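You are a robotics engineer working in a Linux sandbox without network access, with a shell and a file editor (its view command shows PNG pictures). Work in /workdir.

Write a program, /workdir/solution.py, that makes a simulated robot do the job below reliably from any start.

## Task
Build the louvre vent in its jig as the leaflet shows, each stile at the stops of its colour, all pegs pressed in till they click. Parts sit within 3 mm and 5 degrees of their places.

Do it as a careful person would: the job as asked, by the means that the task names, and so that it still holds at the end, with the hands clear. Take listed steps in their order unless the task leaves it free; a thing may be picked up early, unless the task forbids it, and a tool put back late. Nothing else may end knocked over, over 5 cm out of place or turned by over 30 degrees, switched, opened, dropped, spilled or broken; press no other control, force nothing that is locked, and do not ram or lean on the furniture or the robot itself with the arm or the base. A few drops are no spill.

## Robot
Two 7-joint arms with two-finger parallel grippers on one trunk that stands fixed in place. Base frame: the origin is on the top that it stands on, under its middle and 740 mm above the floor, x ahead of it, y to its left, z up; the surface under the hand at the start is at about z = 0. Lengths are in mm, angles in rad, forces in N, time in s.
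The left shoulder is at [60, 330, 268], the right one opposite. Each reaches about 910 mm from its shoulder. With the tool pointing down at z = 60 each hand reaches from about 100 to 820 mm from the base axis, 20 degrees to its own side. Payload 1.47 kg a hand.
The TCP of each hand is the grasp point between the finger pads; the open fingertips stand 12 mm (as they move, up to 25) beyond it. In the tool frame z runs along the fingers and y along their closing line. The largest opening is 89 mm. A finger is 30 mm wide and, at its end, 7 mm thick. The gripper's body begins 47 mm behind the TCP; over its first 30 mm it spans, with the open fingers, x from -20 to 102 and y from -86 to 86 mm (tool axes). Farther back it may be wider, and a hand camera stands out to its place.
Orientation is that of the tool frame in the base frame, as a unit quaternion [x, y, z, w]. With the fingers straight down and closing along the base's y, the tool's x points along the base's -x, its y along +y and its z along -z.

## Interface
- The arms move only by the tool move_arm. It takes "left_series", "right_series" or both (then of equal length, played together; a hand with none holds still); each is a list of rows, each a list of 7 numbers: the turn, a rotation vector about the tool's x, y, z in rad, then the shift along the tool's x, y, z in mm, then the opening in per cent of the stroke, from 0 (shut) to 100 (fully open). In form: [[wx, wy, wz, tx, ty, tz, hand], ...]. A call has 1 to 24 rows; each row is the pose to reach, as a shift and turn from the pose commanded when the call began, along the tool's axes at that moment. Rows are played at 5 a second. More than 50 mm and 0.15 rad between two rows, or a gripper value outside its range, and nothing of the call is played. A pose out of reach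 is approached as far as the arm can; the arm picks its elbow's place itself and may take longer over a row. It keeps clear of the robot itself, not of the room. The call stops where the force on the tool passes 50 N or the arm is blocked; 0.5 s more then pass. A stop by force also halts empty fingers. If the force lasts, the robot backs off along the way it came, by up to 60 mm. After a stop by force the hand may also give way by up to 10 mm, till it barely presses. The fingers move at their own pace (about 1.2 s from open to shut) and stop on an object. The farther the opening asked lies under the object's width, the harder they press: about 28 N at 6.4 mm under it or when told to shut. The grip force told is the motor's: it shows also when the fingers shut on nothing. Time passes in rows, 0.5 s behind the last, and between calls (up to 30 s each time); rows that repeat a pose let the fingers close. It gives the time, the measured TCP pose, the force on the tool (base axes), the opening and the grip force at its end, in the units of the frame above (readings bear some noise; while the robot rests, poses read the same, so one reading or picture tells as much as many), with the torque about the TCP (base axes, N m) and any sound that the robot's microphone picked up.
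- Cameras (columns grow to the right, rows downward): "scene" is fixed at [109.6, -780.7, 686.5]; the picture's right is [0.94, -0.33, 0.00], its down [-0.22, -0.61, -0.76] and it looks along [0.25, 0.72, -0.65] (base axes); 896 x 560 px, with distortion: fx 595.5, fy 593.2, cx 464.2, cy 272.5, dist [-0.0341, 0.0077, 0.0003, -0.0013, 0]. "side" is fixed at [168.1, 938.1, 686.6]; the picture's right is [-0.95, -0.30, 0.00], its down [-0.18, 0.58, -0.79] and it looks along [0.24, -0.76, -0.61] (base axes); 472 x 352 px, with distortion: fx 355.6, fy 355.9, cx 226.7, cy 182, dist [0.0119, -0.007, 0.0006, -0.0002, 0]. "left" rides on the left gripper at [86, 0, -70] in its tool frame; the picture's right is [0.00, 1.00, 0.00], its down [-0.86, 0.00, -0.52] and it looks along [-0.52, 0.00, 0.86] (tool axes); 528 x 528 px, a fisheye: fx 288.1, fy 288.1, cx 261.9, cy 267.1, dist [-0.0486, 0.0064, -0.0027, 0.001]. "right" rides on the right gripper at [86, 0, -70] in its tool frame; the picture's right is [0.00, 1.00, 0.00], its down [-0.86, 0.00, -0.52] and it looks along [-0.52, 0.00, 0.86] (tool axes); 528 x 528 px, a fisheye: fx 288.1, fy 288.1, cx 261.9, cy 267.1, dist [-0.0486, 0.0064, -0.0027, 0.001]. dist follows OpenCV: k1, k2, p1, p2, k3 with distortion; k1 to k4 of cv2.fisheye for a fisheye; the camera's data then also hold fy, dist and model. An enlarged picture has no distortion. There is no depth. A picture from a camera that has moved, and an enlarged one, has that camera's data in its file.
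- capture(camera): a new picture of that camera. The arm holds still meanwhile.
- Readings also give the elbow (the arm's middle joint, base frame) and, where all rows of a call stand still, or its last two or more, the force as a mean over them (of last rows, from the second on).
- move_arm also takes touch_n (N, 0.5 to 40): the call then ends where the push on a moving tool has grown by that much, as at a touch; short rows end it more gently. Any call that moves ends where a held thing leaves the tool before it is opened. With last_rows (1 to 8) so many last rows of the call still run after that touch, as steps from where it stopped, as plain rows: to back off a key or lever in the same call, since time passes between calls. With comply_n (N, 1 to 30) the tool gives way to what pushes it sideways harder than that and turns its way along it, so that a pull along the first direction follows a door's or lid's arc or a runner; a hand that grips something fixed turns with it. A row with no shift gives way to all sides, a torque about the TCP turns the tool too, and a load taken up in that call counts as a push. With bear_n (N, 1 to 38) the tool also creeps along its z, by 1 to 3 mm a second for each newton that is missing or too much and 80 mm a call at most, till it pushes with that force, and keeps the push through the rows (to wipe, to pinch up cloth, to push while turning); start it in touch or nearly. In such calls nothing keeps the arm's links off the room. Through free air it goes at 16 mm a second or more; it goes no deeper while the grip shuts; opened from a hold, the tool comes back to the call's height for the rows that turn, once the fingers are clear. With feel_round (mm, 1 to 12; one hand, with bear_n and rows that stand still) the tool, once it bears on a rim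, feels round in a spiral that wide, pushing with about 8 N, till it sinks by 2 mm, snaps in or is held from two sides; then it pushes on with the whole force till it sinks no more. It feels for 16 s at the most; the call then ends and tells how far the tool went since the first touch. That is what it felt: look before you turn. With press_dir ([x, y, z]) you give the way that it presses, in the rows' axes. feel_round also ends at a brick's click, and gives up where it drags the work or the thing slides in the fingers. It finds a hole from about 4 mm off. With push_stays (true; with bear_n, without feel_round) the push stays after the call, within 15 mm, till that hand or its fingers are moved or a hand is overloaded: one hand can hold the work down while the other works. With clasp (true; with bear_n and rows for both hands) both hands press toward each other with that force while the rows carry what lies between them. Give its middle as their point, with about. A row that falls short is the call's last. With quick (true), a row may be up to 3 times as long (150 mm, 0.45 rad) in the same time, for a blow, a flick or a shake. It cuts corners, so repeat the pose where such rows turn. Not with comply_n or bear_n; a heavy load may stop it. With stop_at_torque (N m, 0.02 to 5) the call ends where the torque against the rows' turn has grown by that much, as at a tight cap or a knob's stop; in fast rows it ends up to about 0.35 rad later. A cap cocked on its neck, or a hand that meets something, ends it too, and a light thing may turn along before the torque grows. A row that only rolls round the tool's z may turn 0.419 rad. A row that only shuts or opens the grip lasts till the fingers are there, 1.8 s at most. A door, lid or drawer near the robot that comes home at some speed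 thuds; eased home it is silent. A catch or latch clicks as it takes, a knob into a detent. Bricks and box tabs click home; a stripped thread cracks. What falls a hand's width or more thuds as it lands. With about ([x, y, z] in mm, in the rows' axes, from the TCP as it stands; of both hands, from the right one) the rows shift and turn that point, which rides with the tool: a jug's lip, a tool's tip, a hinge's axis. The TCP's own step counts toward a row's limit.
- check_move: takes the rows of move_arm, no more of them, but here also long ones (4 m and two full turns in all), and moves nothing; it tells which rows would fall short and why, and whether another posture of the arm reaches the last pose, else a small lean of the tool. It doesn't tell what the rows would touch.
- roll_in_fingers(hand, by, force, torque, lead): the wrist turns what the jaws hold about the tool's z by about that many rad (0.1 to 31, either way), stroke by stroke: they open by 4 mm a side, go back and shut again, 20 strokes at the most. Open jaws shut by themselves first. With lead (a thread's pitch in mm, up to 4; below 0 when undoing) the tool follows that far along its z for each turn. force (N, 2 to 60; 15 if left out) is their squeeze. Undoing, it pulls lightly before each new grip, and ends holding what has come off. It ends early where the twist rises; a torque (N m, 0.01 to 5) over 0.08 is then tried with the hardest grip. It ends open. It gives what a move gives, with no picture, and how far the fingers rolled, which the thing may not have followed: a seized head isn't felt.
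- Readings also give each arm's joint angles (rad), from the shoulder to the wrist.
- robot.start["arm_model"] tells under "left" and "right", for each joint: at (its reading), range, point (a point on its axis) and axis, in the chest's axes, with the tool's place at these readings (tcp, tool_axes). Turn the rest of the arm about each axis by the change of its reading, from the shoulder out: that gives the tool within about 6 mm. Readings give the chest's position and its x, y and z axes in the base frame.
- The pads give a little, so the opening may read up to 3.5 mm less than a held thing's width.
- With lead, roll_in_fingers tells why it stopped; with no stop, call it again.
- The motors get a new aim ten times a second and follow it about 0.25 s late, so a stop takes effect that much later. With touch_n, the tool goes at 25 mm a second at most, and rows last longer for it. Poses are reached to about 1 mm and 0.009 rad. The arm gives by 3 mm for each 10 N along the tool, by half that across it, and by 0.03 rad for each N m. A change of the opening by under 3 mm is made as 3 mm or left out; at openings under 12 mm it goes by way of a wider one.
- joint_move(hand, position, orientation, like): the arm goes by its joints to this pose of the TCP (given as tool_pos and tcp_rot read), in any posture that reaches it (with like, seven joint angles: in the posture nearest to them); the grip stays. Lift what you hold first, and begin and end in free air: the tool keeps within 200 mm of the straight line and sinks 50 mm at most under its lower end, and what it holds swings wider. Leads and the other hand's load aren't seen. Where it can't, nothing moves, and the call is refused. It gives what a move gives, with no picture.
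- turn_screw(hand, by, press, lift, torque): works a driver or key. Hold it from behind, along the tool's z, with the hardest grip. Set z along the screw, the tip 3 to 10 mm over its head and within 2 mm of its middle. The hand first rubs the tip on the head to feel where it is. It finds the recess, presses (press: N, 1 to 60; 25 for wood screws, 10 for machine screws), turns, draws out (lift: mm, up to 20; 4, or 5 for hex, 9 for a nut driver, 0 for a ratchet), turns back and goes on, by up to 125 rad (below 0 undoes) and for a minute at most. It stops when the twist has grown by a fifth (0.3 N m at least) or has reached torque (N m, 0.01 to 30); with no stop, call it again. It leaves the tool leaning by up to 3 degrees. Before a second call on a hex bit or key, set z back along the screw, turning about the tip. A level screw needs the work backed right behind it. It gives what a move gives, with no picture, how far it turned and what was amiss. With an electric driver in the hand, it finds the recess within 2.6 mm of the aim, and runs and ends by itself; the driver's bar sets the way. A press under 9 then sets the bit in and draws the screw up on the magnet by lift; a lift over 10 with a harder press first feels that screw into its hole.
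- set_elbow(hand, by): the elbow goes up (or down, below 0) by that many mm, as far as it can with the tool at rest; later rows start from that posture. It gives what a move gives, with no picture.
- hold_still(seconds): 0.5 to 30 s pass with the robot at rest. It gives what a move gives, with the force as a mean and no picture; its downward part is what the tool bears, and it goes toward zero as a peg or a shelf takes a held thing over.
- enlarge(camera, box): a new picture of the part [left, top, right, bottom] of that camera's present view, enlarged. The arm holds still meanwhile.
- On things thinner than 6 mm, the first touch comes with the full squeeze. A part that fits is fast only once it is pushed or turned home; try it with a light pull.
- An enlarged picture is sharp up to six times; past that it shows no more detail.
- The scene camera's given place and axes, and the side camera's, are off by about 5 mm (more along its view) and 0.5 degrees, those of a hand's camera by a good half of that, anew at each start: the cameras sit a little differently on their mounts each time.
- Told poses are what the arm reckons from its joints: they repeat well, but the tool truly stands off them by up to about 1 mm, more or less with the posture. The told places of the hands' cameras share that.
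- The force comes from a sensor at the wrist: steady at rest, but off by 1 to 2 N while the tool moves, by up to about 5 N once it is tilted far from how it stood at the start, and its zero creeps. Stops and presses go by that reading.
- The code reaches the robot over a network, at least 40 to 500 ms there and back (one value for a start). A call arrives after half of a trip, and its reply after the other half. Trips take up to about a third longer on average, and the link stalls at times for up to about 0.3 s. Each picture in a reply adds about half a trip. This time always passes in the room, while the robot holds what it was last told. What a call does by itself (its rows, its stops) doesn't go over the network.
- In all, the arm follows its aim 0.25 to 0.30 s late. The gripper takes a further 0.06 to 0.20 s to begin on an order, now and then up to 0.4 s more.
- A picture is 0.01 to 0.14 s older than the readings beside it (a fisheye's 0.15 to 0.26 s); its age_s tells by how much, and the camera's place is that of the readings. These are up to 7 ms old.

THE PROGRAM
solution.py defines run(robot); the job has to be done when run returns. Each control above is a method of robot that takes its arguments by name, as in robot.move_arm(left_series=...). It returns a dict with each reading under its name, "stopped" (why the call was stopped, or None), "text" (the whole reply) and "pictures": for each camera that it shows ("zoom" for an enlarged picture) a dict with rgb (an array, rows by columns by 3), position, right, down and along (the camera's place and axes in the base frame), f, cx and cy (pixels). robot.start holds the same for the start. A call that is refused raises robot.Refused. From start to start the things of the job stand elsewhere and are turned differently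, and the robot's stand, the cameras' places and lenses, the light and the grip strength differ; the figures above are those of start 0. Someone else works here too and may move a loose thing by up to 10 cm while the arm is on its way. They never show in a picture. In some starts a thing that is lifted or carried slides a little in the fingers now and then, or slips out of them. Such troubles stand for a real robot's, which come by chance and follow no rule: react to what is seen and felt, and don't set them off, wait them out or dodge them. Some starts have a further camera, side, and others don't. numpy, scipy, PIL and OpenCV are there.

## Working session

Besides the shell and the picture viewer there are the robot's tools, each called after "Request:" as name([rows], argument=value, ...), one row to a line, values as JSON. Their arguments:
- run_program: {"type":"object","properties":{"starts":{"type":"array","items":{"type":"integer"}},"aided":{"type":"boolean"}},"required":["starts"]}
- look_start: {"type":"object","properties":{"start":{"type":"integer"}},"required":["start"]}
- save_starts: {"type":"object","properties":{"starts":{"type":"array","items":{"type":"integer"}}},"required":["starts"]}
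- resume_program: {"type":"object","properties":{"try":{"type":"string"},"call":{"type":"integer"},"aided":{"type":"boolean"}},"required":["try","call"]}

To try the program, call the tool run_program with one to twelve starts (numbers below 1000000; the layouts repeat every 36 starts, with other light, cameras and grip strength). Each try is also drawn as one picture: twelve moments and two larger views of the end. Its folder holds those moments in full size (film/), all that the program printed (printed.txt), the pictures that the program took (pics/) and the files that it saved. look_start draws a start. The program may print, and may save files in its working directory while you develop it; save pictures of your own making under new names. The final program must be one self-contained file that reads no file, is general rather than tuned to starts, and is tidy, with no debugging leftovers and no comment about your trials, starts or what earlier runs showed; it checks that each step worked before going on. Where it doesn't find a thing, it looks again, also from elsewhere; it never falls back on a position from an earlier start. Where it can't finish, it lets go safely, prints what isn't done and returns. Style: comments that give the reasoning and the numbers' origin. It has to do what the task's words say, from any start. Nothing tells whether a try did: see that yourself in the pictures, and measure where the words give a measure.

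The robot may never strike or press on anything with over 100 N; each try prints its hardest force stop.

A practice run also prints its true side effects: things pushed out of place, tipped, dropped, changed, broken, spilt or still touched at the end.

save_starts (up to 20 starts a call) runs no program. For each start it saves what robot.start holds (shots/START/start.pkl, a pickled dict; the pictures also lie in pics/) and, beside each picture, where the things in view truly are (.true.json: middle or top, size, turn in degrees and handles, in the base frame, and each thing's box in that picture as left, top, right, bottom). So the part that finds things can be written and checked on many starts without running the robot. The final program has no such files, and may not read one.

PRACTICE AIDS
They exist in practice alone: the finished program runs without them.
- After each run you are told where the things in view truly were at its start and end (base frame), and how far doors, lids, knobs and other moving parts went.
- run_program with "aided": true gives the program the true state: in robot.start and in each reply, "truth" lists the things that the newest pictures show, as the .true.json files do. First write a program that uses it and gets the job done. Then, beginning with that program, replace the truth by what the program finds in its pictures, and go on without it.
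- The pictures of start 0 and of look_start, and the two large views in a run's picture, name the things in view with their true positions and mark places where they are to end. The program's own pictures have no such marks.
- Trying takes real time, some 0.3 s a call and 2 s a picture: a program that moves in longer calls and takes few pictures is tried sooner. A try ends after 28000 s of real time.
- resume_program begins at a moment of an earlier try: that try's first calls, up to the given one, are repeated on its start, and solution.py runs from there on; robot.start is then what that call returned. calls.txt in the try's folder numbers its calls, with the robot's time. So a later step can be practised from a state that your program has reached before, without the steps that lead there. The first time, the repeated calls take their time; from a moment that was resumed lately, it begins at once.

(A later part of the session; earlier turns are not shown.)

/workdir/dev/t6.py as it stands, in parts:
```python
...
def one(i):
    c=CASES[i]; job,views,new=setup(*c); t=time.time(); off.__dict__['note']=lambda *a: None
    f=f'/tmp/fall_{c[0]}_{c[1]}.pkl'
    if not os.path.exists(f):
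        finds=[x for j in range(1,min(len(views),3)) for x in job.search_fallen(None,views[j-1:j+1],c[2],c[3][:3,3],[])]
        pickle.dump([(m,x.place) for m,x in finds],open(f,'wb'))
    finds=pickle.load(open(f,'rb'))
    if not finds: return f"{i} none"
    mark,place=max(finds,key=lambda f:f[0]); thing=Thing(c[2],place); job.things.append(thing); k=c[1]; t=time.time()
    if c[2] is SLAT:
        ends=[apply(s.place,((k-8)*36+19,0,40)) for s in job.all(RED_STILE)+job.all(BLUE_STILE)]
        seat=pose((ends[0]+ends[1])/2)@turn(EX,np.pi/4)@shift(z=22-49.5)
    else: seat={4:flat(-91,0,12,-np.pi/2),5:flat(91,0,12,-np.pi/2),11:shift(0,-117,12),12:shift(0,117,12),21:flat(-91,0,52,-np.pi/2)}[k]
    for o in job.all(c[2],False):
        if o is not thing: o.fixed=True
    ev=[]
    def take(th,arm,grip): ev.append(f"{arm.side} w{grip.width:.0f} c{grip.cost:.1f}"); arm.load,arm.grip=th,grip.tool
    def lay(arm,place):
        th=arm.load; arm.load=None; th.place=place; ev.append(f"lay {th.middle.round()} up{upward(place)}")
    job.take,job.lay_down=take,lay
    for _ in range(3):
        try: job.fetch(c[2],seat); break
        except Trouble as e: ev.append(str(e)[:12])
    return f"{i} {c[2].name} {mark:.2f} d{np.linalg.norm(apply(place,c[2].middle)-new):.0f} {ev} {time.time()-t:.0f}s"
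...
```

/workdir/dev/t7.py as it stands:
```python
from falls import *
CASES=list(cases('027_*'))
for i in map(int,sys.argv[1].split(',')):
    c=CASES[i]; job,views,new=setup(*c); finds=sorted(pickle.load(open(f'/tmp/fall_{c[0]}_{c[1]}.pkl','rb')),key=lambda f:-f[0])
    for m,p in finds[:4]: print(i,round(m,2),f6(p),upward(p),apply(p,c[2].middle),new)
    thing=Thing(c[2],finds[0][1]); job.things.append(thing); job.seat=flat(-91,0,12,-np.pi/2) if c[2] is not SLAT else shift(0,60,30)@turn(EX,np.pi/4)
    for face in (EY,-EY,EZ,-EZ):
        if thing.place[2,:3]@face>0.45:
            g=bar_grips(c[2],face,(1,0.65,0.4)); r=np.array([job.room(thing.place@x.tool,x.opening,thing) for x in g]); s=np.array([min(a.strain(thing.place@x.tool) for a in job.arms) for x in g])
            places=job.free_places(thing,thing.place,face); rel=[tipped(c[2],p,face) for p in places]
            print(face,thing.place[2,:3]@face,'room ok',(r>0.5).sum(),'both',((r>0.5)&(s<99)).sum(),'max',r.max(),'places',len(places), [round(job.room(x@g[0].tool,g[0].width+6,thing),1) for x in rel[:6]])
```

Request:
resume_program(try="027_start7", call=357, aided=true)

```text
start 7: the program ran to its end; ended at 1154 s after 186 calls; force stops 2, the hardest at 50 N; side effects: none; picture: runs/028_start7/film.png
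truly, at the start (base frame, mm): red-marked stile middle [321.0, -176.0, 20.0], turned -4.0 degrees; lapped rail middle [363.0, -305.0, 20.0], turned -85.0 degrees; cover bead middle [443.0, 410.0, 6.0], turned 0.0 degrees; blue-marked stile middle [393.0, -236.0, 20.0], turned -1.0 degrees; lapped rail middle [284.0, -416.0, 20.0], turned 69.0 degrees; cover bead middle [206.0, 409.0, 6.0], turned 174.0 degrees; louvre slat middle [251.0, 330.0, 30.0], turned 79.0 degrees; louvre slat middle [253.0, 300.0, 30.0], turned 79.0 degrees; louvre slat middle [254.0, 270.0, 30.0], turned 79.0 degrees; louvre slat middle [256.0, 240.0, 30.0], turned 79.0 degrees; louvre slat middle [257.0, 210.0, 30.0], turned 79.0 degrees; corner peg middle [435.0, 338.0, 35.0], turned -85.0 degrees; button peg middle [577.0, 350.0, 6.0], turned 130.0 degrees; corner peg middle [438.0, 304.0, 35.0], turned -85.0 degrees; button peg middle [572.0, 295.0, 6.0], turned 152.0 degrees; corner peg middle [441.0, 270.0, 35.0], turned -85.0 degrees
truly, at the end (base frame, mm): 
[401] slat 5: the slat had to be drawn into the open
[420] slat 5: the slat had to be drawn into the open
[440] slat 5: the slat had to be drawn into the open
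[464] slat 5: the slat had to be drawn into the open
[483] slat 5: the slat had to be drawn into the open
[503] slat 5: the slat had to be drawn into the open
[522] slat 5: the slat had to be drawn into the open
[543] slat 5: the slat had to be drawn into the open
[543] Traceback (most recent call last):
  File "solution.py", line 2321, in run
    (job.attempt(name, step) if hasattr(job, 'attempt') else step())
     ~~~~~~~~~~~^^^^^^^^^^^^
  File "solution.py", line 2147, in attempt
    raise Stuck("it failed eight times")
<run_path>.Stuck: it failed eight times

[543] end 10 slat 5 925s cpu 540s
```

```bash
cd /workdir/dev; sed -i 's/job.take,job.lay_down=take,lay/job.take,job.lay_down,job.drag_clear=take,lay,lambda t:ev.append("DRAG")/' t6.py; OMP_NUM_THREADS=1 python3 t6.py 0,5,8;  python3 t7.py 0,5,8; cd ..; grep -v 'cand\|False' runs/028*/notes.txt | sed 's/  */ /g' | cut -c1-140 | head -50
```

```text
0 red stile 0.70 d3 ['left w32 c1.0', 'lay [-160. -200.   16.] up[0. 1. 0.]', 'DRAG', 'no hand can ', 'DRAG', 'no hand can ', 'DRAG', 'no hand can '] 41s
5 blue stile 0.78 d1 ['right w40 c0.0', 'lay [ -40. -200.   20.] up[0. 0. 1.]', 'right w32 c0.0'] 3s
8 blue stile 0.86 d1 ['right w32 c2.0', 'lay [-160. -240.   16.] up[0. 1. 0.]', 'DRAG', 'no hand can ', 'right w40 c0.0', 'lay [-160. -440.   20.] up[0. 0. 1.]', 'right w32 c0.0'] 9s
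0 0.7 <[-163.7   52.6   -5.5] [-43.5 -72.   50.1]> [-0. -0. -1.] [-41.4 -69.7  30.4] [-43.9 -70.   32.1]
0 0.65 <[ 34.2 111.2 101.9] [-53.8 -85.9  34.3]> [0. 1. 0.] [-42.1 -69.7  32.8] [-43.9 -70.   32.1]
0 0.65 <[ 34.2 111.2 101.9] [-53.8 -85.9  34.3]> [0. 1. 0.] [-42.1 -69.7  32.7] [-43.9 -70.   32.1]
0 0.65 <[ 34.2 111.2 101.9] [-53.8 -85.9  34.3]> [0. 1. 0.] [-42.1 -69.7  32.7] [-43.9 -70.   32.1]
[-0. -0. -1.] 0.9882681262936422 room ok 180 both 180 max 33.1314003025552 places 24 [np.float64(-9.0), np.float64(-3.6), np.float64(-9.0), np.float64(-13.1), np.float64(-14.1), np.float64(-12.1)]
5 0.78 <[-87.4  30.6 -30.3] [ -27.6 -276.2   16.9]> [-0. -1. -0.] [ -15.1 -260.6   16.5] [ -15.2 -260.    16.6]
5 0.78 <[-87.4  30.6 -30.3] [ -27.6 -276.2   16.9]> [-0. -1. -0.] [ -15.1 -260.6   16.5] [ -15.2 -260.    16.6]
5 0.53 <[ -53.2 -154.    51.3] [  16.  -271.5   47.8]> [-0. -0. -1.] [   9.4 -281.3   31.7] [ -15.2 -260.    16.6]
5 0.43 <[-116.5   50.7  -17.4] [  -9.2 -278.5   45.5]> [-0. -1. -0.] [   1.  -266.    33.8] [ -15.2 -260.    16.6]
[-0. -1. -0.] 0.9998035353166557 room ok 180 both 180 max 60.0 places 24 [np.float64(5.5), np.float64(5.5), np.float64(-3.3), np.float64(-10.3), np.float64(5.5), np.float64(-10.3)]
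8 0.86 <[-125.6 -122.1   -2.3] [  -3.2 -189.1   49.1]> [-0. -0. -1.] [  -4.  -187.5   29.2] [  -3.6 -187.9   28.7]
8 0.86 <[-123.7  127.3    6. ] [  -3.2 -189.    49.2]> [-0. -0. -1.] [  -3.6 -187.4   29.2] [  -3.6 -187.9   28.7]
8 0.86 <[-123.7  127.3    6. ] [  -3.2 -189.    49.2]> [-0. -0. -1.] [  -3.6 -187.4   29.2] [  -3.6 -187.9   28.7]
8 0.85 <[-123.8  127.3    5.9] [  -3.3 -188.7   48.9]> [-0. -0. -1.] [  -3.7 -187.2   29. ] [  -3.6 -187.9   28.7]
[-0. -0. -1.] 0.9962047193731656 room ok 180 both 180 max 60.0 places 24 [np.float64(-22.0), np.float64(-14.4), np.float64(-12.0), np.float64(-22.2), np.float64(-14.4), np.float64(-12.1)]
[357] ===== 10 slat 5 0s
[369] fallen slat <[ 14.6 16.8 177.7] [-26.6 61.8 85.4]> -0.09 0.38 True True
[388] fallen slat <[ 8.8 -78.2 151.3] [-54.4 168.2 31.8]> 0.43 0.52 True True
[388] fallen slat <[ 8.7 -77.9 151.5] [-54.4 168.1 31.6]> 0.42 0.53 True True
[393] fallen slat <[-0.3 4. -0.2] [16. 67.6 78.6]> 0.03 0.45 True True
[393] true-est fallen [-0.6 0.1 -0.4]
[395] take <[133.7 -0.4 -0.9] [35.4 20.4 19.5]> (0, 0, 2)
[398] confirm slat left 0.67 <[-0.1 0.2 -0.2] [ 0. -0.2 -0.1]>
[398] true-est take [-0.6 0.2 -0.2]
[400] drag [30. 0.22 0. ] <[-0.1 0.1 -0.1] [30.7 0.5 2.2]> [-0.2 0.5 0.1]
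[401] !! slat 5: the slat had to be drawn into the open
[406] confirm button peg left 0.73 <[-0.4 0.6 -0. ] [-1.9 -0.4 1.6]>
[412] confirm button peg left 0.80 <[ 0.3 -0.4 -0. ] [ 1.3 0.6 -0.8]>
[412] fallen slat <[ 5. -10.2 -178.8] [ -0.7 158.3 49. ]> 0.24 0.62 True True
[412] fallen slat <[ 21.1 11.3 175.1] [ 3.5 159. 49.4]> 0.21 0.70 True True
[412] true-est fallen [-0.3 0.5 -0.9]
[414] take <[90.1 -0.1 -0.1] [ 0.1 28.3 0.1]> (0, 0, 0)
[417] confirm slat left 0.85 <[ 0.8 0.1 -0.3] [ 0.1 -0.4 -0.1]>
[417] true-est take [-0.4 0.4 -0.4]
[419] drag [30. -0.29 0. ] <[ 0.1 -0.1 0. ] [29.9 0.2 0.5]> [-2.3 0. 3.3]
[420] !! slat 5: the slat had to be drawn into the open
[425] confirm button peg left 0.84 <[-0.1 -0.7 0. ] [-0.2 0. -0.3]>
[426] confirm button peg left 0.71 <[-0.2 0.7 -0. ] [-1.7 -0.5 1.1]>
[431] confirm button peg left 0.77 <[0.1 0.4 0. ] [0.2 0.7 0.1]>
[432] confirm button peg left 0.82 <[ 0.4 -0.5 -0. ] [ 1.6 0.3 -0.9]>
[432] true-est fallen [-0.2 0.2 -0.4]
[434] take <[ -0.1 -128.9 125.5] [ 0.1 28.3 0.7]> (0, 0, 0)
[437] confirm slat left 0.87 <[-0. 0. 0.2] [-0. -0.7 -0.1]>
[437] true-est take [-0.3 0.3 0.3]
[439] drag [30. 0.01 0. ] <[ 0.1 0.2 -0.1] [30.4 0.5 -0.3]> [-2. 1. 3.4]
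[440] !! slat 5: the slat had to be drawn into the open
[445] confirm button peg left 0.74 <[-0.2 0.1 -0. ] [-0.5 -0.8 0.2]>
[450] confirm button peg left 0.69 <[-0.1 0.4 -0. ] [ 0.7 0.4 -0.6]>
[451] confirm button peg left 0.82 <[ 0.2 -0.6 -0. ] [ 0.8 0.1 -1.1]>
[456] confirm button peg left 0.85 <[-0.3 0. -0. ] [ 0.9 0.7 -1. ]>
[456] fallen slat <[ 20.2 -3.3 178.8] [ 3.7 153.9 48.5]> 0.33 0.80 True True
[456] true-est fallen [-0.4 -0.1 0. ]
[458] take <[94.9 0.1 0.1] [-0.1 28.2 2.4]> (0, 0, 0)
[461] confirm slat left 0.86 <[-1.5 -0.2 0.2] [-0.1 0.6 0.3]>
[461] true-est take [-0.3 0.1 -0.6]
[463] drag [30. 0.11 0. ] <[-0. -0.1 0.2] [29.8 -0.3 0.9]> [-2.8 -0.2 6.2]
[464] !! slat 5: the slat had to be drawn into the open
[469] confirm button peg left 0.75 <[ 0.3 0.4 -0. ] [-1.3 -0.8 2. ]>
[474] confirm button peg left 0.71 <[-0.1 1. -0. ] [ 0. -0.1 -0.2]>
[475] confirm button peg left 0.81 <[ 0.1 -0.5 0. ] [ 0.9 -0. -1.2]>
[475] true-est fallen [-0.6 0.7 -0.2]
[477] take <[ -0. -128. 126.5] [ 0. 28.3 0.3]> (0, 0, 0)
[480] confirm slat left 0.87 <[ 0.7 -0. -0.1] [-0. 0.5 -0. ]>
[480] true-est take [-0.7 0.8 -0.7]
[482] drag [-30. -0.09 0. ] <[0.1 0.4 0. ] [-27.5 0.2 0.8]> [1.3 1. 5.2]
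```

```bash
cd /workdir; ls; wc -l src/*.py; cat build.py; cat dev/wrap.py
```

```text
build.py
dev
mont.py
pics
runs
shots
solution.py
src
src_016
src_018
src_027
start0
stats.py
    93 src/a_head.py
   338 src/b0_shape.py
   181 src/c_vision.py
   140 src/d_find.py
   194 src/e_arm.py
   559 src/f_bench.py
   693 src/g_steps.py
    12 src/h_run.py
  2210 total
import sys,glob,base64,zlib,re
# build.py [last=N] [state=path] | final
a=dict(x.split('=') if '=' in x else (x,1) for x in sys.argv[1:])
src=''.join(open(f).read() for f in sorted(glob.glob('/workdir/src/*.py')))
if 'final' in a:
    src=re.sub(r'^ *(note|show)\(.*\n','',src,flags=re.M)
else:
    st=base64.b64encode(zlib.compress(open(glob.glob(a['state'])[0],'rb').read())).decode() if 'state' in a else ''
    if st: print(glob.glob(a['state']))
    src+=f"\nDROP={a.get('drop',0)}\nSEED={a.get('seed',0)}\nDROPS={a.get('drops','').split(',')}\nSTATE={st!r}\nLAST={a.get('last',99)}\nSKIP={[s for s in a.get('skip','').split(',') if s]}\n"+open('/workdir/dev/wrap.py').read()
compile(src,'solution.py','exec')
open('/workdir/solution.py','w').write(src)

# ======== development wrapper ========
import pickle, base64, time, traceback, zlib
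np.set_printoptions(precision=2, suppress=True, linewidth=220)
DEV = dict(n=0, shown=0)
def fmt(a):
    if isinstance(a, (float, np.floating)): return f"{a:.2f}"
    if isinstance(a, np.ndarray) and a.shape == (6,): return f"<{np.degrees(a[:3]).round(1)} {a[3:].round(1)}>"
    return str(a).replace("\n", " / ")
NOTES = open("notes.txt", "w"); TRUTH = open("truth.txt", "w")
import builtins
def note(*args): builtins.print(f"[{DEV['n']}]", *map(fmt, args), file=NOTES, flush=True)
def print(*args, file=None, **kw):
    if file: return builtins.print(*args, file=file, **kw)
    note("!!", *args); builtins.print(f"[{DEV['n']}]", *args)
def show(view, things, tag):
    s = 2 if view.rgb.shape[0] < 600 else 1
    im = cv2.resize(view.rgb.astype(np.uint8), None, fx=s, fy=s, interpolation=cv2.INTER_CUBIC)
    for k, t in enumerate(things):
        _, px, *_ = drawn_edges(view, t.shape, t.place, things[0].solids(0.5) if k else ())
        for u in px: cv2.circle(im, tuple(np.round(((u + 0.5) * s - 0.5) * 16).astype(int)), 14, (0, 255, 0) if k == 0 else (0, 200, 255), -1, cv2.LINE_AA, 4)
    DEV['shown'] += 1
    if DEV.get('truth') and tag != 'found':
        o = DEV['job'].active.origin; m = apply(o, things[0].middle)
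        c = [t for t in DEV['truth'] if things[0].shape.name.split()[-1] in t['name'] and 'centre' in t]
        if c:
            t = min(c, key=lambda t: np.linalg.norm(t['centre'] - m)); np.linalg.norm(t['centre'] - m) < 25 and note("      true-est", tag, ((t['centre'] - m) @ o[:3, :3]).round(1))
    cv2.imwrite(f"o{DEV['n']:04d}_{tag}{DEV['shown'] if tag == 'found' else ''}.jpg", im[..., ::-1])
class Logged:
    def __init__(self, robot):
        self.r, self.start, self.Refused = robot, robot.start, robot.Refused
        self.log = open("log.txt", "w")
    def __getattr__(self, name):
        def call(**kw):
            DEV['n'] += 1
            t = time.time()
            try: r = getattr(self.r, name)(**kw)
            except self.Refused as e:
                print(DEV['n'], name, "REFUSED", e, file=self.log, flush=True); note("REFUSED", name, e); raise
            side = next((k[:-7] for k in kw if k.endswith("_series")), kw.get("hand"))
            out = [DEV['n'], name, side, {k: (len(v) if k.endswith("_series") else v) for k, v in kw.items()}, f"{time.time() - t:.1f}s"]
            if side and side + "_tool_pos" in r:
                out += [r['clock']] + [np.array(r[f"{side}_{k}"]) for k in ("tool_pos", "force", "finger_gap", "joint angles")] + [r['stopped']]
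                extra = {k: v for k, v in r.items() if k not in self.start and k != 'truth' and 'joints allow' not in k}
                if extra: out.append(extra)
            elif name == "check_move": out.append(r['text'][:200])
            if r.get('truth'): DEV['truth'] = r['truth']; print(DEV['n'], [(t['name'], list(t['centre'])) for t in r['truth'] if 'centre' in t], file=TRUTH, flush=True)
            print(*out, file=self.log, flush=True)
            return r
        return call
SHAPES = {s.name: s for s in globals().copy().values() if isinstance(s, Shape)}
def dump(job, k):
    st = dict(k=k, n=DEV['n'], active=job.active and job.active.side, things=[(t.shape.name, {a: b for a, b in vars(t).items() if a not in ('shape', 'views')}) for t in job.things],
              arms=[{a: b for a, b in vars(arm).items() if a not in ('robot', 'first_view', 'load')} for arm in job.both], back=job.back, working=[a.side for a in job.arms],
              first=[{a: b for a, b in job.both[0].robot.start['pictures'][s].items() if a != 'rgb'} for s in ('right', 'left')],
              start={a: b for a, b in job.both[0].robot.start.items() if a not in ('pictures', 'text', 'truth')})
    if job.lost: st['lost'] = [(t.shape.name, t.place, h) for t, h in job.lost]
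    DEV['k'] = k
    pickle.dump(st, open(f"{'lost' if job.lost else 'state'}{k:02d}_{DEV['n']}.pkl", "wb"))
_fetch = Job.fetch
def fetch(self, shape, seat):
    if self.lost: dump(self, DEV['k'])
    return _fetch(self, shape, seat)
Job.fetch = fetch
_sweep = Arm.sweep
def sweep(self, *poses, opening=None):
    if self.load and DEV.get('drop') is not None:
        path = self.between([self.aimed, *poses], 40, 0.12); k = max(1, int(DEV.pop('drop') * (len(path) - 2)))
        if k > 8: _sweep(self, *path[:k - 8])
        part = path[max(0, k - 8):k + 2]; rows = self.rows(part)
        for row in rows[self.side + '_series'][-3:]: row[6] = (self.width + 12) / FULL_GAP * 100
        self.read(self.robot.move_arm(**rows)); self.aim, self.trust = self.told, 0
        note("DROPPED", self.load.shape.name, to_six(self.tool @ inv(self.grip)))
        self.move(self.aimed, opening=0)
    return _sweep(self, *poses, opening=opening)
Arm.sweep = sweep
def run(robot):
    robot = Logged(robot); first = 0; real = robot.start
    if STATE:
        st = pickle.loads(zlib.decompress(base64.b64decode(STATE)))
        robot.start = dict(st['start'], text='', pictures={s: dict(p, rgb=np.zeros((528, 528, 3), np.uint8) + 60) for s, p in zip(('right', 'left'), st['first'])})
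    job = DEV['job'] = Job(robot)
    if STATE:
        first, DEV['n'] = st['k'], st['n']
        job.back, job.arms = st['back'], [a for a in job.both if a.side in st['working']]
        for arm, d in zip(job.both, st['arms']):
            vars(arm).update(d)
            if arm.side == st['active']: job.active = arm
        for name, d in st['things']:
            t = Thing(SHAPES[name], None); vars(t).update(d); job.things.append(t)
        if 'lost' in st:
            job.lost = [(Thing(SHAPES[name], place), hints) for name, place, hints in st['lost']]
            for arm in job.both:
                arm.read(real); arm.aim, arm.trust, arm.opening = arm.told, 0, arm.gap
    t0 = time.time()
    try:
        for k, (name, step) in enumerate(job.steps()):
            if k < first or any(s in name for s in SKIP): continue
            dump(job, k)
            if k >= LAST: break
            note("=====", k, name, f"{time.time() - t0:.0f}s")
            rng = np.random.default_rng([k, SEED, int(abs(robot.start['left_tool_pos'][0]) * 10)])
            DEV['drop'] = rng.uniform(0.05, 0.95) if rng.random() < DROP and any(s in name for s in DROPS) else None
            (job.attempt(name, step) if hasattr(job, 'attempt') else step())
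        else:
            dump(job, k + 1); note("===== ALL DONE")
    except Exception:
        print(traceback.format_exc()[-500:])
    if hasattr(job, 'finish') and LAST > 50: job.finish()
    print("end", k, name, f"{time.time() - t0:.0f}s", f"cpu {time.process_time():.0f}s")
```

```bash
cd /workdir; cat src/f_bench.py
```

```text
# ---------------------------------------------------------------------------------------------
# The bench: what stands on it, and how a hand gets about without touching it
# ---------------------------------------------------------------------------------------------

class Thing:
    def __init__(self, shape, place, fixed=False):
        self.shape, self.place = shape, place
        self.fixed = fixed      # part of the room, or already in its place in the vent
        self.clicked = False
        self.views = []         # of a thing that rests at an unknown height and tilt: where it was found

    @property
    def middle(self):
        return apply(self.place, self.shape.middle)

    @property
    def top(self):
        """The level of the face that is up; at its middle, if the thing is tilted."""
        return self.middle[2] + ((self.shape.body(1e4) - self.shape.middle) @ upward(self.place)).max()

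    @property
    def standing(self):
        return self.place[2, 2] > 0.9

    def solids(self, grow=0.0):
        return self.shape.solids(self.place, grow)


# How a thing can rest: its pose but for x, y and yaw, the height of its top, and the share of its
# edges that a true find shows (look-alikes stay below it).
Rest = namedtuple("Rest", "pose top share")
RESTS = {
    RED_STILE: [Rest(np.eye(4), 40, 0.6)],
    BLUE_STILE: [Rest(np.eye(4), 40, 0.6)],
    RAIL: [Rest(np.eye(4), 40, 0.62)],
    SLAT: [Rest(shift(z=30), 52, 0.55)],
    BLOCK: [Rest(np.eye(4), BLOCK_TOP, 0.6)],
    BEAD: [Rest(np.eye(4), 12, 0.65)],
    CORNER_PEG: [Rest(shift(z=5) @ turn(EY, np.pi / 2) @ shift(z=-27), 5, 0.52)],
    BUTTON_PEG: [Rest(shift(7, 0, 7.85) @ turn(EY, np.radians(79)) @ shift(z=-26), 6, 0.52),    # on tip and head
                 Rest(shift(7, 0, 8) @ turn(EY, np.pi / 2) @ shift(z=-26), 8, 0.52)],           # on its head's side
}


def rolled(shape, half_height, quarters):
    return Rest(shift(z=half_height) @ turn(EX, quarters * np.pi / 2) @ shift(z=-shape.middle[2]), 2 * half_height, 0.58)


FALLEN = {shape: rests[:1] for shape, rests in RESTS.items()}       # how it can rest after a fall
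FALLEN[SLAT] = [rolled(SLAT, 4, 1), Rest(shift(z=18), 40, 0.58)]
FALLEN[RAIL] += [rolled(RAIL, 15, 1), rolled(RAIL, 20, 2)]
for stile in (RED_STILE, BLUE_STILE):
    FALLEN[stile] += [rolled(stile, 16, 1), rolled(stile, 16, -1), rolled(stile, 20, 2)]
LEVELS = (0, PLATE, 24, 38, FRAME_TOP, FRAME_TOP + 12)      # tops that a part may fall on
SURE = 0.8      # the mark of a fallen thing that is plainly seen; look-alikes stay well below it
KIT = {RED_STILE: 1, BLUE_STILE: 1, RAIL: 2, SLAT: 5, BLOCK: 1, BEAD: 2, CORNER_PEG: 4, BUTTON_PEG: 4}


def in_axes_of(place, turns, shifts):
    """A spread that is given about and along the bench's axes, in the axes of a thing."""
    mix = place[:3, :3].T ** 2
    return np.sqrt(np.r_[mix @ np.square(turns), mix @ np.square(shifts)])


class Bench:
    def __init__(self, robot):
        self.both = [Arm(robot, side) for side in ("right", "left")]
        self.arms = self.both           # those that can work at the jig
        self.back = np.inf              # the hands keep in front of this x
        self.active = None
        self.things = []

    def all(self, shape, fixed=None):
        return [thing for thing in self.things if thing.shape is shape and fixed in (None, thing.fixed)]

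    def solids(self, *but, seen=np.eye(4)):
        """The boxes of all things but some, for what they hide. seen is where the jig appears."""
        return [(seen @ middle, half) for thing in self.things if thing not in but and thing.shape is not POST
                for middle, half in thing.solids(-0.25)]

    # ----- Getting about

    def room(self, tool, gap, but=None, load=()):
        """How far the hand, and the boxes that it carries, stay from all other things."""
        boxes = [*hand_boxes(gap), *load]
        middles = np.array([(tool @ middle)[:3, 3] for middle, _ in boxes])
        spans = np.array([np.abs((tool @ middle)[:3, :3]) @ half for middle, half in boxes])
        heights = (middles - spans)[:, 2]
        if heights[:4].min() < -1:      # the fingers may come down to the bench itself, within its error
            return heights.min()
        room = min(60, heights[4:].min(), self.back - (middles + spans)[:, 0].max())
        for thing in self.things:
            if thing is not but and np.linalg.norm(thing.place[:3, 3] - tool[:3, 3]) < thing.shape.radius + 330:
                centre = apply(inv(tool), thing.place[:3, 3])[None]
                near = [one for one in (load if thing.shape is POST else boxes)
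                        if distances(centre, [one])[0] < thing.shape.radius + room]
                if near:
                    room = min(room, distances(apply(inv(tool) @ thing.place, thing.shape.skin), near).min())
                if near and room < 12:      # a finger's corner may point between the skin's points
                    room = min(room, distances(apply(tool, finger_corners(gap)), thing.solids()).min())
        return room

    def peg_routes(self, arm, goal, load):
        """A peg that slips out must neither fall between the slats nor roll far. So it is carried
        round the vent, not over it, and as low as things allow."""
        def tip(tool):
            return (tool @ inv(arm.grip))[:3, 3]

        parts, lines = np.linspace(0, 1, 20), []
        ring = [(x, y) for x in (-140, 140) for y in (-165, 165, tip(goal)[1])]
        for vias in itertools.chain(*(itertools.permutations(ring, count) for count in range(3))):
            corners = np.array([tip(arm.aimed)[:2], *vias, tip(goal)[:2]])
            marks = np.r_[0, np.cumsum(np.linalg.norm(np.diff(corners, axis=0), axis=1))]
            line = np.array([np.interp(parts * marks[-1], marks, values) for values in corners.T]).T
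            over_vent = ramp((np.abs(line) - (107, 132)).max(1), 25, -25).mean()
            lines.append((marks[-1] * (1 + 6 * over_vent), len(lines), line))
        turning = [arm.blend(arm.aimed, goal, part) for part in parts]
        for _, _, line in sorted(lines)[:3]:
            level = [pose((*spot, 0) - tip(tool)) @ tool for spot, tool in zip(line, turning)]
            heights = [next((z for z in range(25, 200, 15) if self.room(shift(z=z) @ tool, arm.gap, arm.load, load) >= 20),
                            np.inf) for tool in level]
            if max(heights) < np.inf:
                way = [shift(z=z) @ tool for z, tool in zip(ndimage.maximum_filter1d(heights, 3), level)]
                if max(map(arm.strain, way)) < np.inf:
                    yield way + [goal]

    def routes(self, arm, goal, gap):
        """Ways up, across and down: first the low ones that keep 25 mm from everything, then the freest."""
        load = arm.load.shape.solids(inv(arm.grip)) if arm.load else ()
        start, tight = arm.aimed, []
        if apart(start, goal) < 12 and angle_apart(start, goal) < 0.1:
            yield [goal]
        if arm.load and isinstance(arm.load.shape, Peg):
            yield from self.peg_routes(arm, goal, load)
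        for height, round_about in itertools.product((110, 140, 170, 230, 340), (False, True)):
            way = [shift(z=max(0, height - end[2, 3])) @ end for end in (start, goal)]
            if round_about:
                way.insert(1, arm.detour(*way))
            steps = arm.between(way, 35, 0.3)[:-1]
            room = min([self.room(tool, gap, arm.load, load) for tool in steps], default=60)
            cramped = min([np.hypot(*arm.posture(tool)[3][:2]) for tool in steps], default=200) < 172
            way = [tool for tool in way if apart(tool, start) > 1 and apart(tool, goal) > 1] + [goal]
            if room >= 25 and not cramped:
                yield way
            else:
                tight.append((min(room, 25) - 10 * cramped, -len(tight), way))
        tight.sort(reverse=True)
        yield from (way for room, _, way in tight if room >= min(8, tight[0][0]))

    def travel(self, arm, goal, opening=None):
        self.use(arm)
        for _ in range(3):
            routes = self.routes(arm, goal, max(arm.gap, opening or 0))
            first = next(routes)
            way = next(filter(arm.can_follow, itertools.chain([first], routes)), first)
            arm.sweep(*way, goal, opening=opening)      # the last pose twice, to come to rest
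            if arm.stopped:
                raise Trouble(f"the {arm.side} hand was stopped on its way: {arm.stopped}")
            arm.raise_elbow()
            if apart(arm.tool, goal) < 2.5 and angle_apart(arm.tool, goal) < 0.03:
                return
        raise Trouble(f"the {arm.side} hand fell short of its aim")

    def park(self, arm):
        """Out to the arm's own side, 330 mm up: higher than the leaflets, clear of the other arm."""
        bearing = 1.0 if arm.side == "left" else -1.0
        goal = inv(arm.origin) @ flat(*arm.told_shoulder[:2], 330, bearing) @ shift(330) @ HALF_TURN @ DOWN
        for _ in range(3):
            if apart(arm.tool, goal) > 20:
                routes = self.routes(arm, goal, arm.gap)
                first = next(routes)
                arm.sweep(*next(filter(arm.can_follow, itertools.chain([first], routes)), first))
                arm.raise_elbow()

    def use(self, arm):
        """One arm works at a time."""
        if arm is not self.active:
            for other in self.both:
                if other is not arm:
                    self.park(other)
            self.active = arm

    def view_pose(self, arm, point, distance, yaw, slant):
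        """The camera looks at the point from that far, slant rad off the plumb line."""
        tool = turn(EZ, yaw) @ turn(EY, np.arctan2(-arm.camera[0, 2], arm.camera[2, 2]) - slant) @ DOWN
        return pose(point - distance * (tool @ arm.camera)[:3, 2] - (tool @ arm.camera)[:3, 3]) @ tool

    def look_over(self, point, height):
        """Bring a camera over a point, or as near to that as a hand gets. Returns its arm, or None."""
        options = []
        for arm, yaw, back in itertools.product(self.arms, np.arange(12) * np.pi / 6, (0, 70, 140, 210)):
            spot = point[:2] + back * unit(arm.shoulder[:2] + (380, 0) - point[:2])
            # The hand hides what lies far toward the fingers, so the point is kept 12 degrees
            # from the camera's plumb line.
            tool = flat(*spot, height + CAMERA_AT[2], yaw) @ shift(CAMERA_AT[0] - 0.2 * height) @ DOWN
            cost = arm.strain(tool) + back / 25 + 2.5 * (arm is not self.active) + angle_apart(arm.tool, tool) / 4
            options.append((cost, len(options), arm, tool))
        for cost, _, arm, tool in sorted(options):
            if cost < np.inf and self.room(tool, FULL_GAP) > 25:
                self.use(arm)
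                if arm.reaches([tool]):
                    with contextlib.suppress(Trouble):      # a view from short of it will do
                        self.travel(arm, tool, FULL_GAP)
                    return arm
        return None

    # ----- The jig, and each camera's calibration on it

    def jig_views(self):
        """The pictures from the start, then new ones from high up, near and far from each shoulder."""
        for arm in self.arms:
            yield arm.first_view
        for arm, (x, y) in itertools.product(self.arms, ((340, -200), (340, 100), (480, -100))):
            side = 1 if arm.side == "left" else -1
            self.travel(arm, flat(*(arm.shoulder[:2] + (x, y * side)), 380, np.pi) @ DOWN, FULL_GAP)
            yield arm.look()

    def find_jig(self):
        """From here on, all poses are in the jig's frame."""
        for view in self.jig_views():
            plan = Plan(view, view.eye + 100 * view.frame[:3, 2], 420, PLATE, 2.0)
            for guess in itertools.islice(plan.search(JIG, np.eye(4), 0.04), 2):
                guess = max(guess, guess @ HALF_TURN, key=lambda place: plan.looks_like(JIG, place, np.mean))
                place, share = fit([view], JIG, guess, [0.005, 0.005, 0.04, 5, 5, 4], 5)
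                if share > 0.55 and plan.looks_like(JIG, place, np.mean) > 0.3:
                    origin = flat(*place[:2, 3], 0, yaw_of(place))
                    for arm in self.arms:
                        arm.origin = origin
                    feet = [(0, 0)] + [arm.told_shoulder[:2] for arm in self.arms]
                    self.things = [Thing(JIG, np.eye(4), True)]
                    self.things += [Thing(POST, inv(origin) @ shift(*foot), True) for foot in feet]
                    return
        raise Trouble("the jig was not found")

    def find_leaflet(self):
        """It is the one tall thing near the work. Until it is found, the hands stay above it."""
        for spot in ((60, 0), (100, -150), (100, 150)):
            arm = self.look_over(np.array(spot, float), 420)
            if arm is None:
                continue
            view = arm.look()
            plan = Plan(view, (150, spot[1]), 400, 0, 3.0)
            for guess in itertools.islice(plan.search(LEAFLET, np.eye(4), 0.03), 3):
                place, share = fit([view], LEAFLET, guess, [0.002, 0.03, 0.04, 20, 20, 1], 18)
                if share > 0.78:
                    self.things.append(Thing(LEAFLET, place, True))
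                    self.back = place[0, 3] + LEAFLET_FOOT      # a wall stands somewhere behind it
                    return
        raise Trouble("the leaflet was not found")

    def calibrate(self, arm):
        """The camera's true place on the hand, and the jig's in this arm's reckoning.

        The jig is measured from several sides and slants. Only the right camera place makes all
        these measurements agree. False if the arm does not get to enough of these views.
        """
        outward = np.arctan2(*-arm.shoulder[1::-1]) + np.pi
        cameras, jigs = [], []
        for twist, slant in ((1.7, 0.15), (1.7, 0.85), (0, 0.55), (0, 0.1), (-1.7, 0.15), (-1.7, 0.85)):
            tools = [self.view_pose(arm, PLATE * EZ + np.r_[out * unit(-arm.shoulder[:2]), 0], 270, outward + twist, slant)
                     for out in (0, 50, -50, 100)]
            tool = min(tools, key=arm.strain)
            if arm.strain(tool) == np.inf or self.room(tool, FULL_GAP) < 25:
                continue
            self.use(arm)
            if not arm.reaches([tool]):
                continue
            self.travel(arm, tool, FULL_GAP)
            view, others = arm.look(), self.solids(*self.all(JIG))
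            place, _ = fit([view], JIG, np.eye(4), [0.02] * 3 + [8] * 3, 10, others)
            place, share = fit([view], JIG, place, [0.02] * 3 + [8] * 3, 2, others)
            if share > 0.45:
                cameras.append(view.told)
                jigs.append(inv(view.frame) @ place)
        if len(jigs) < 4:
            return False

        def misses(twelve):
            mount, origin = from_six(twelve[:6]), arm.origin @ from_six(twelve[6:])
            errors = [to_six(inv(origin) @ camera @ mount @ jig) / ([0.002] * 3 + [0.4] * 3)
< truncated lines 282-341 >
...         guesses = (thing for thing in itertools.islice(guesses, 60)
                       if not hidden(np.array([[*thing.middle[:2], rest.top]]), view.eye, known)[0])
            finds = []
            for thing in itertools.islice(guesses, KIT[shape] + 4):
                thing.place, share = self.measure(view, thing, 2.0 if small else 5.0)
                looks = plan.looks_like(shape, thing.place)
                in_sight = view.sees(apply(thing.place, shape.skin)).mean()
                note("cand", shape.name, thing.middle, share, looks, in_sight) if share > 0.4 and looks > 0.1 else 0
                if share > (0.42 if small else rest.share) and looks > 0.25 and in_sight > 0.85 and thing.middle[0] < self.back:
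                    finds.append((share + looks / 4, len(finds), thing))
            for _, _, thing in sorted(finds, reverse=True):
                if len(self.all(shape)) == KIT[shape] or self.overlaps(shape, thing.place):
                    continue
                if small:
                    # A peg is only some 30 pixels long, and shadows pass for one. Enlarged, they don't.
                    close = self.look_at(arm, thing)
                    thing.place, share = self.measure(close, thing, 1.5, widely=True)
                    note("close", thing.middle, share)
                    show(close, [thing], "close")
                    if share < rest.share or self.overlaps(shape, thing.place):
                        continue
                self.things.append(thing)

    def fallen_guesses(self, view, shape, centre):
        """The likeliest poses for each way in which the shape can rest, at each level."""
        small, known = isinstance(shape, Peg), [(middle, half + 2) for middle, half in self.solids()]
        for rest, level in itertools.product(FALLEN[shape], LEVELS):
            plan = Plan(view, centre, 150 + shape.radius, level + rest.top, 1.25 if small else 2.0)
            places = itertools.islice(plan.search(shape, shift(z=level) @ rest.pose, 0.13 if small else 0.04), 30)
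            yield from itertools.islice((place for place in places if not hidden(
                np.array([[*apply(place, shape.middle)[:2], plan.z + 3]]), view.eye, known)[0]),
                1 + KIT[shape] - len(self.all(shape)))

    def settle(self, thing):
        """Fit a long thing to all its views: one view leaves open how high it lies and how it is
        tilted. So it is lifted and swung about its top, again and again while that helps."""
        share, others = 0.0, self.solids()
        rolls = (0.4, 0.8) if thing.shape is SLAT else (0.4,)
        for _ in range(4):
            ray, along = unit(thing.middle - thing.views[-1].eye), thing.place[:3, 0]
            top = pose((*thing.middle[:2], thing.top))
            swings = [0.15 * np.cross(EZ, along), *np.outer(rolls, along)]
            guesses = [pose(far * ray) @ top @ turn(swing) @ inv(top) @ thing.place
                       for swing in [0 * along, *swings, *np.negative(swings)] for far in (0, 9, -9)]
            spread = in_axes_of(thing.place, (0.2, 0.2, 0.06), (6, 6, 10))
            thing.place = best_fit(thing.views, thing.shape, guesses, spread, 6.0, others)[0]
            before, (thing.place, share) = share, fit(thing.views, thing.shape, thing.place, spread, 3.0, others)
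            if not max(before + 0.03, 0.3) < share < 0.75:
                break

    def known_edges(self, view):
        """The edges of all known things in a view: their points, pixels, tangents, and how well they show."""
        edges = [(np.zeros((0, 3)), np.zeros((0, 2)), np.zeros((0, 2)), np.zeros(0))]
        for thing in self.things:
            points, pixels, tangents, scale, _ = drawn_edges(view, thing.shape, thing.place, self.solids(thing))
            edges.append((apply(thing.place, points), pixels, tangents, edge_marks(view, pixels, tangents, scale)))
        return [np.concatenate(column) for column in zip(*edges)]

    def own_share(self, view, thing, known):
        """The share of a find's edges that show. Edges that belong to known things count for
        little. Those that show where it should hide them count against it, as do ends out of sight."""
        points, known_pixels, known_tangents, known_marks = known
        _, pixels, tangents, scale, lengthwise = drawn_edges(view, thing.shape, thing.place, self.solids(thing))
        marks = edge_marks(view, pixels, tangents, np.maximum(0.25 * scale, 1.0))
        ways = (known_pixels - pixels[:, None]) / scale[:, None, None]
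        along, across = (np.abs(np.einsum("ikc,ic->ik", ways, axis)) for axis in (tangents, tangents[:, ::-1] * (1, -1)))
        borrowed = ((across < 1.3) & (along < 2.5) & (np.abs(tangents @ known_tangents.T) > 0.97)).any(1)
        through = known_marks[hidden(points, view.eye, thing.solids(-1.5))]
        share = share_of(np.where(borrowed, np.minimum(marks, 0.35), marks), lengthwise)
        share *= 1 - 0.4 * overshoot(view, thing.shape, thing.place, self.solids(thing))
        unseen = 1 - view.sees(apply(thing.place, thing.shape.body(1e4))).mean()
        return share - 0.6 * np.maximum(through - 0.3, 0).sum() / (len(through) + 8) - 0.4 * unseen

    def search_fallen(self, arm, views, shape, centre, hints):
        """What may have come to rest anywhere near centre, on its side or on other things, each
        with a mark. hints are poses in a seat or a slot that it may have dropped into."""
        small, view, rough = isinstance(shape, Peg), views[-1], []
        known = [self.known_edges(one) for one in views]
        hints = [hint for hint in hints if view.sees(hint[None, :3, 3])[0]]
        for guess in hints + list(self.fallen_guesses(view, shape, centre)):
            thing = Thing(shape, guess)
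            thing.views = [view]
            thing.place, share = self.measure(view, thing, 2.0 if small else 6.0)
            if share > 0.25 and self.could_rest(thing, hints, 12):
                rough.append((self.own_share(view, thing, known[-1]) + self.colour_mark(view, thing) / 3, len(rough), thing))
        finds, tried = [], []
        for _, _, thing in sorted(rough, reverse=True):
            corners = apply(thing.place, shape.body(1e4))
            if len(tried) == 8 or any(np.linalg.norm(corners[:, None] - other, axis=2).min(1).max() < 5 for other in tried):
                continue
            tried.append(corners)
            if small:
                thing.views = [self.look_at(arm, thing)]
                thing.place, _ = self.measure(thing.views[0], thing, 1.5, widely=True)
                share = self.own_share(thing.views[0], thing, self.known_edges(thing.views[0]))
            else:
                thing.views = list(views)
                self.settle(thing)
                share = np.mean([self.own_share(one, thing, edges) for one, edges in zip(views, known)])
            looks = self.colour_mark(view, thing)
            note("fallen", shape.name, to_six(thing.place), share, looks, self.could_rest(thing, hints, 3.5), self.would_topple(thing))
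            if share > 0.35 and looks > 0.2 and self.could_rest(thing, hints, 3.5):
                finds.append((share + looks / 5 - 0.15 * self.would_topple(thing), thing))
        return finds

    def colour_mark(self, view, thing):
        if isinstance(thing.shape, Peg) and thing.standing:
            return 0.5      # its colours do not show from above
        plan = Plan(view, thing.middle, thing.shape.radius + 40, thing.top, 1.25 if isinstance(thing.shape, Peg) else 2.0)
        # Only its tag tells one stile from the other, so none of its colours may be amiss.
        return plan.looks_like(thing.shape, thing.place, min if thing.standing and not thing.shape.symmetric else np.mean)

    def could_rest(self, thing, hints, slack):
        """Whether the thing is borne by something and sunk into nothing, within slack mm."""
        points, sunk = apply(thing.place, thing.shape.skin), self.overlaps(thing.shape, thing.place, slack)
        if any(apart(thing.place, hint) < 8 and abs(thing.place[:3, 2] @ hint[:3, 2]) > 0.97 for hint in hints):
            # Holes and grooves are not left out of the boxes, so a part in its seat overlaps them.
            return not any(other.shape is thing.shape for other in sunk)
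        lowest = points[:, 2].min()
        return not sunk and lowest > -slack and min(lowest, distances(points, self.solids()).min()) < slack

    def would_topple(self, thing):
        """Whether the thing's middle lies clearly outside the points that may bear it."""
        points = apply(thing.place, thing.shape.skin)
        heights = np.minimum(points[:, 2], distances(points, self.solids(thing)))
        feet = points[heights < max(heights.min(), 0) + 3.5, :2].astype(np.float32)
        return cv2.pointPolygonTest(cv2.convexHull(feet), thing.middle[:2].tolist(), True) < -4

    def search_block(self):
        """Which pegs stand in the block's holes."""
        for block in self.all(BLOCK):
            arm = self.look_over(block.middle, 210)
            view = arm.look(np.vstack([apply(shift(z=z) @ block.place, BLOCK.body(1e4)) for z in (0, 38)]))
            block.place = max((self.measure(view, Thing(BLOCK, block.place @ spin), 4.0, but=block) for spin in (np.eye(4), HALF_TURN)),
                              key=lambda result: result[1])[0]
            top = np.median(view.brightness(apply(block.place, [(x, 0, BLOCK_TOP) for x in BLOCK_HOLES])))
            for x, y in itertools.product(BLOCK_HOLES, (18, -18)):
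                foot = block.place @ shift(x, y, BLOCK_FLOOR)
                # A pale peg fills its hole with light; a black one shows by its outline.
                light = np.median(view.brightness(apply(foot, lattice(box(-2, 2, -2, 2, 12, 12), 2)))) / top
                share = fit([view], BUTTON_PEG, foot, [0.03, 0.03, 0, 0.7, 0.7, 0.7], 1.5, block.solids(-0.25))[1]
                shape = CORNER_PEG if y > 0 and light > 0.45 else BUTTON_PEG if share > 0.5 else None
                note("hole", x, y, light, share)
                if shape in self.missing(KIT) and self.overlaps(shape, foot) in ([], [block]):
                    self.things.append(Thing(shape, foot))

    def missing(self, shapes):
        return [shape for shape in shapes if len(self.all(shape)) < KIT[shape]]

    def survey(self, shapes, near, height, looks):
        """Look over a point, then over the bench round it, until nothing of these shapes is missing."""
        grid = np.array(list(itertools.product((-120, 60, 240), (-440, -250, 0, 250, 440))), float)
        near = np.array(near[:2], float)
        spots = sorted((spot for spot in grid if np.linalg.norm(spot - near) > 60),
                       key=lambda spot: np.linalg.norm(spot - near))
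        for spot in [near, *spots][:looks]:
            if not self.missing(shapes):
                break
            arm = self.look_over(spot, height)
            view = arm and arm.look()
            for shape in self.missing(shapes) if arm else ():
                self.search(arm, view, shape, spot, 1.1 * height)

    def find_again(self, lost, hints):
        """Look for a thing that was moved or fell: from above its last place, then from round about."""
        shape, count, small = lost.shape, len(self.all(lost.shape)), isinstance(lost.shape, Peg)
        if small and lost.standing and distances(lost.place[None, :3, 3], [
                one for block in self.all(BLOCK) for one in block.solids()])[0] < 0:
            # It stood in the block, which may have been moved with all that stands in it.
            self.things = [thing for thing in self.things if thing.shape is not BLOCK
                           and (thing.fixed or not isinstance(thing.shape, Peg) or not thing.standing)]
            self.survey([BLOCK], lost.middle, 300, 5)
            self.search_block()
        views, finds = [], []
        for aside in ((-60, 50), (20, -30), (-70, -110), (70, 110), (-130, 60), (90, -120)):
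            if len(self.all(shape)) > count or any(mark > SURE for mark, _ in finds):
                break
            centre = max([(0.6, lost), *finds], key=lambda find: find[0])[1].middle
            arm = self.look_over(centre[:2] + aside, 270)
            if not arm:
                continue
            view = arm.look()
            views = [*views[-1:], view]
            # Whatever moved this thing may have moved its neighbours.
            for thing in [thing for thing in self.things if not thing.fixed and apart(thing.place, lost.place) < 160]:
                if (not (isinstance(thing.shape, Peg) and thing.standing) and thing.shape is not BLOCK
                        and view.sees(apply(thing.place, thing.shape.skin)).all()
                        and not self.confirm(arm, thing, 3.0, widely=not isinstance(thing.shape, Peg), view=view)):
                    self.things.remove(thing)
                    count -= thing.shape is shape
            for other in self.missing(KIT):
                if other is not shape or small:
                    self.search(arm, view, other, lost.middle, 300)
            # A long part's height takes two views to tell; a peg's shows by its size when enlarged.
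            if len(self.all(shape)) <= count and (len(views) > 1 or small):
                finds += self.search_fallen(arm, views, shape, centre, hints)
        if small and len(self.all(shape)) <= count and not any(mark > SURE for mark, _ in finds):
            self.survey([shape], lost.middle, 300, 16)      # it may have rolled a long way
        for mark, thing in sorted(finds, key=lambda find: -find[0]):
            # More than one is missing where the rack was moved; then all of them show equally well.
            if (shape in self.missing(KIT) and (mark > SURE or len(self.all(shape)) <= count)
                    and not any(other.shape is shape for other in self.overlaps(shape, thing.place))):
                self.things.append(thing)
                show(thing.views[-1], [thing], "fallen")

    def confirm(self, arm, thing, reach, widely=False, view=None, least=0.5):
        """Measure a resting thing from where the hand is. False if it is not there any more."""
        if view is None or isinstance(thing.shape, Peg):
            view = self.look_at(arm, thing)
        place, share = self.measure(view, thing, reach, widely)
        if thing.views:     # they help to place it, but only the new view tells that it is still there
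            share = fit([view], thing.shape, place, np.zeros(6), reach, self.solids(thing))[1]
        note("confirm", thing.shape.name, arm.side, share, to_six(inv(thing.place) @ place))
        show(view, [Thing(thing.shape, place)], "take")
        # A pale peg hardly stands out from its block, nor a fallen part from the vent.
        if share > min(least, 0.3 if thing.shape is CORNER_PEG else 0.4 if thing.views else 1):
            thing.place = place
            return True
        return False
```

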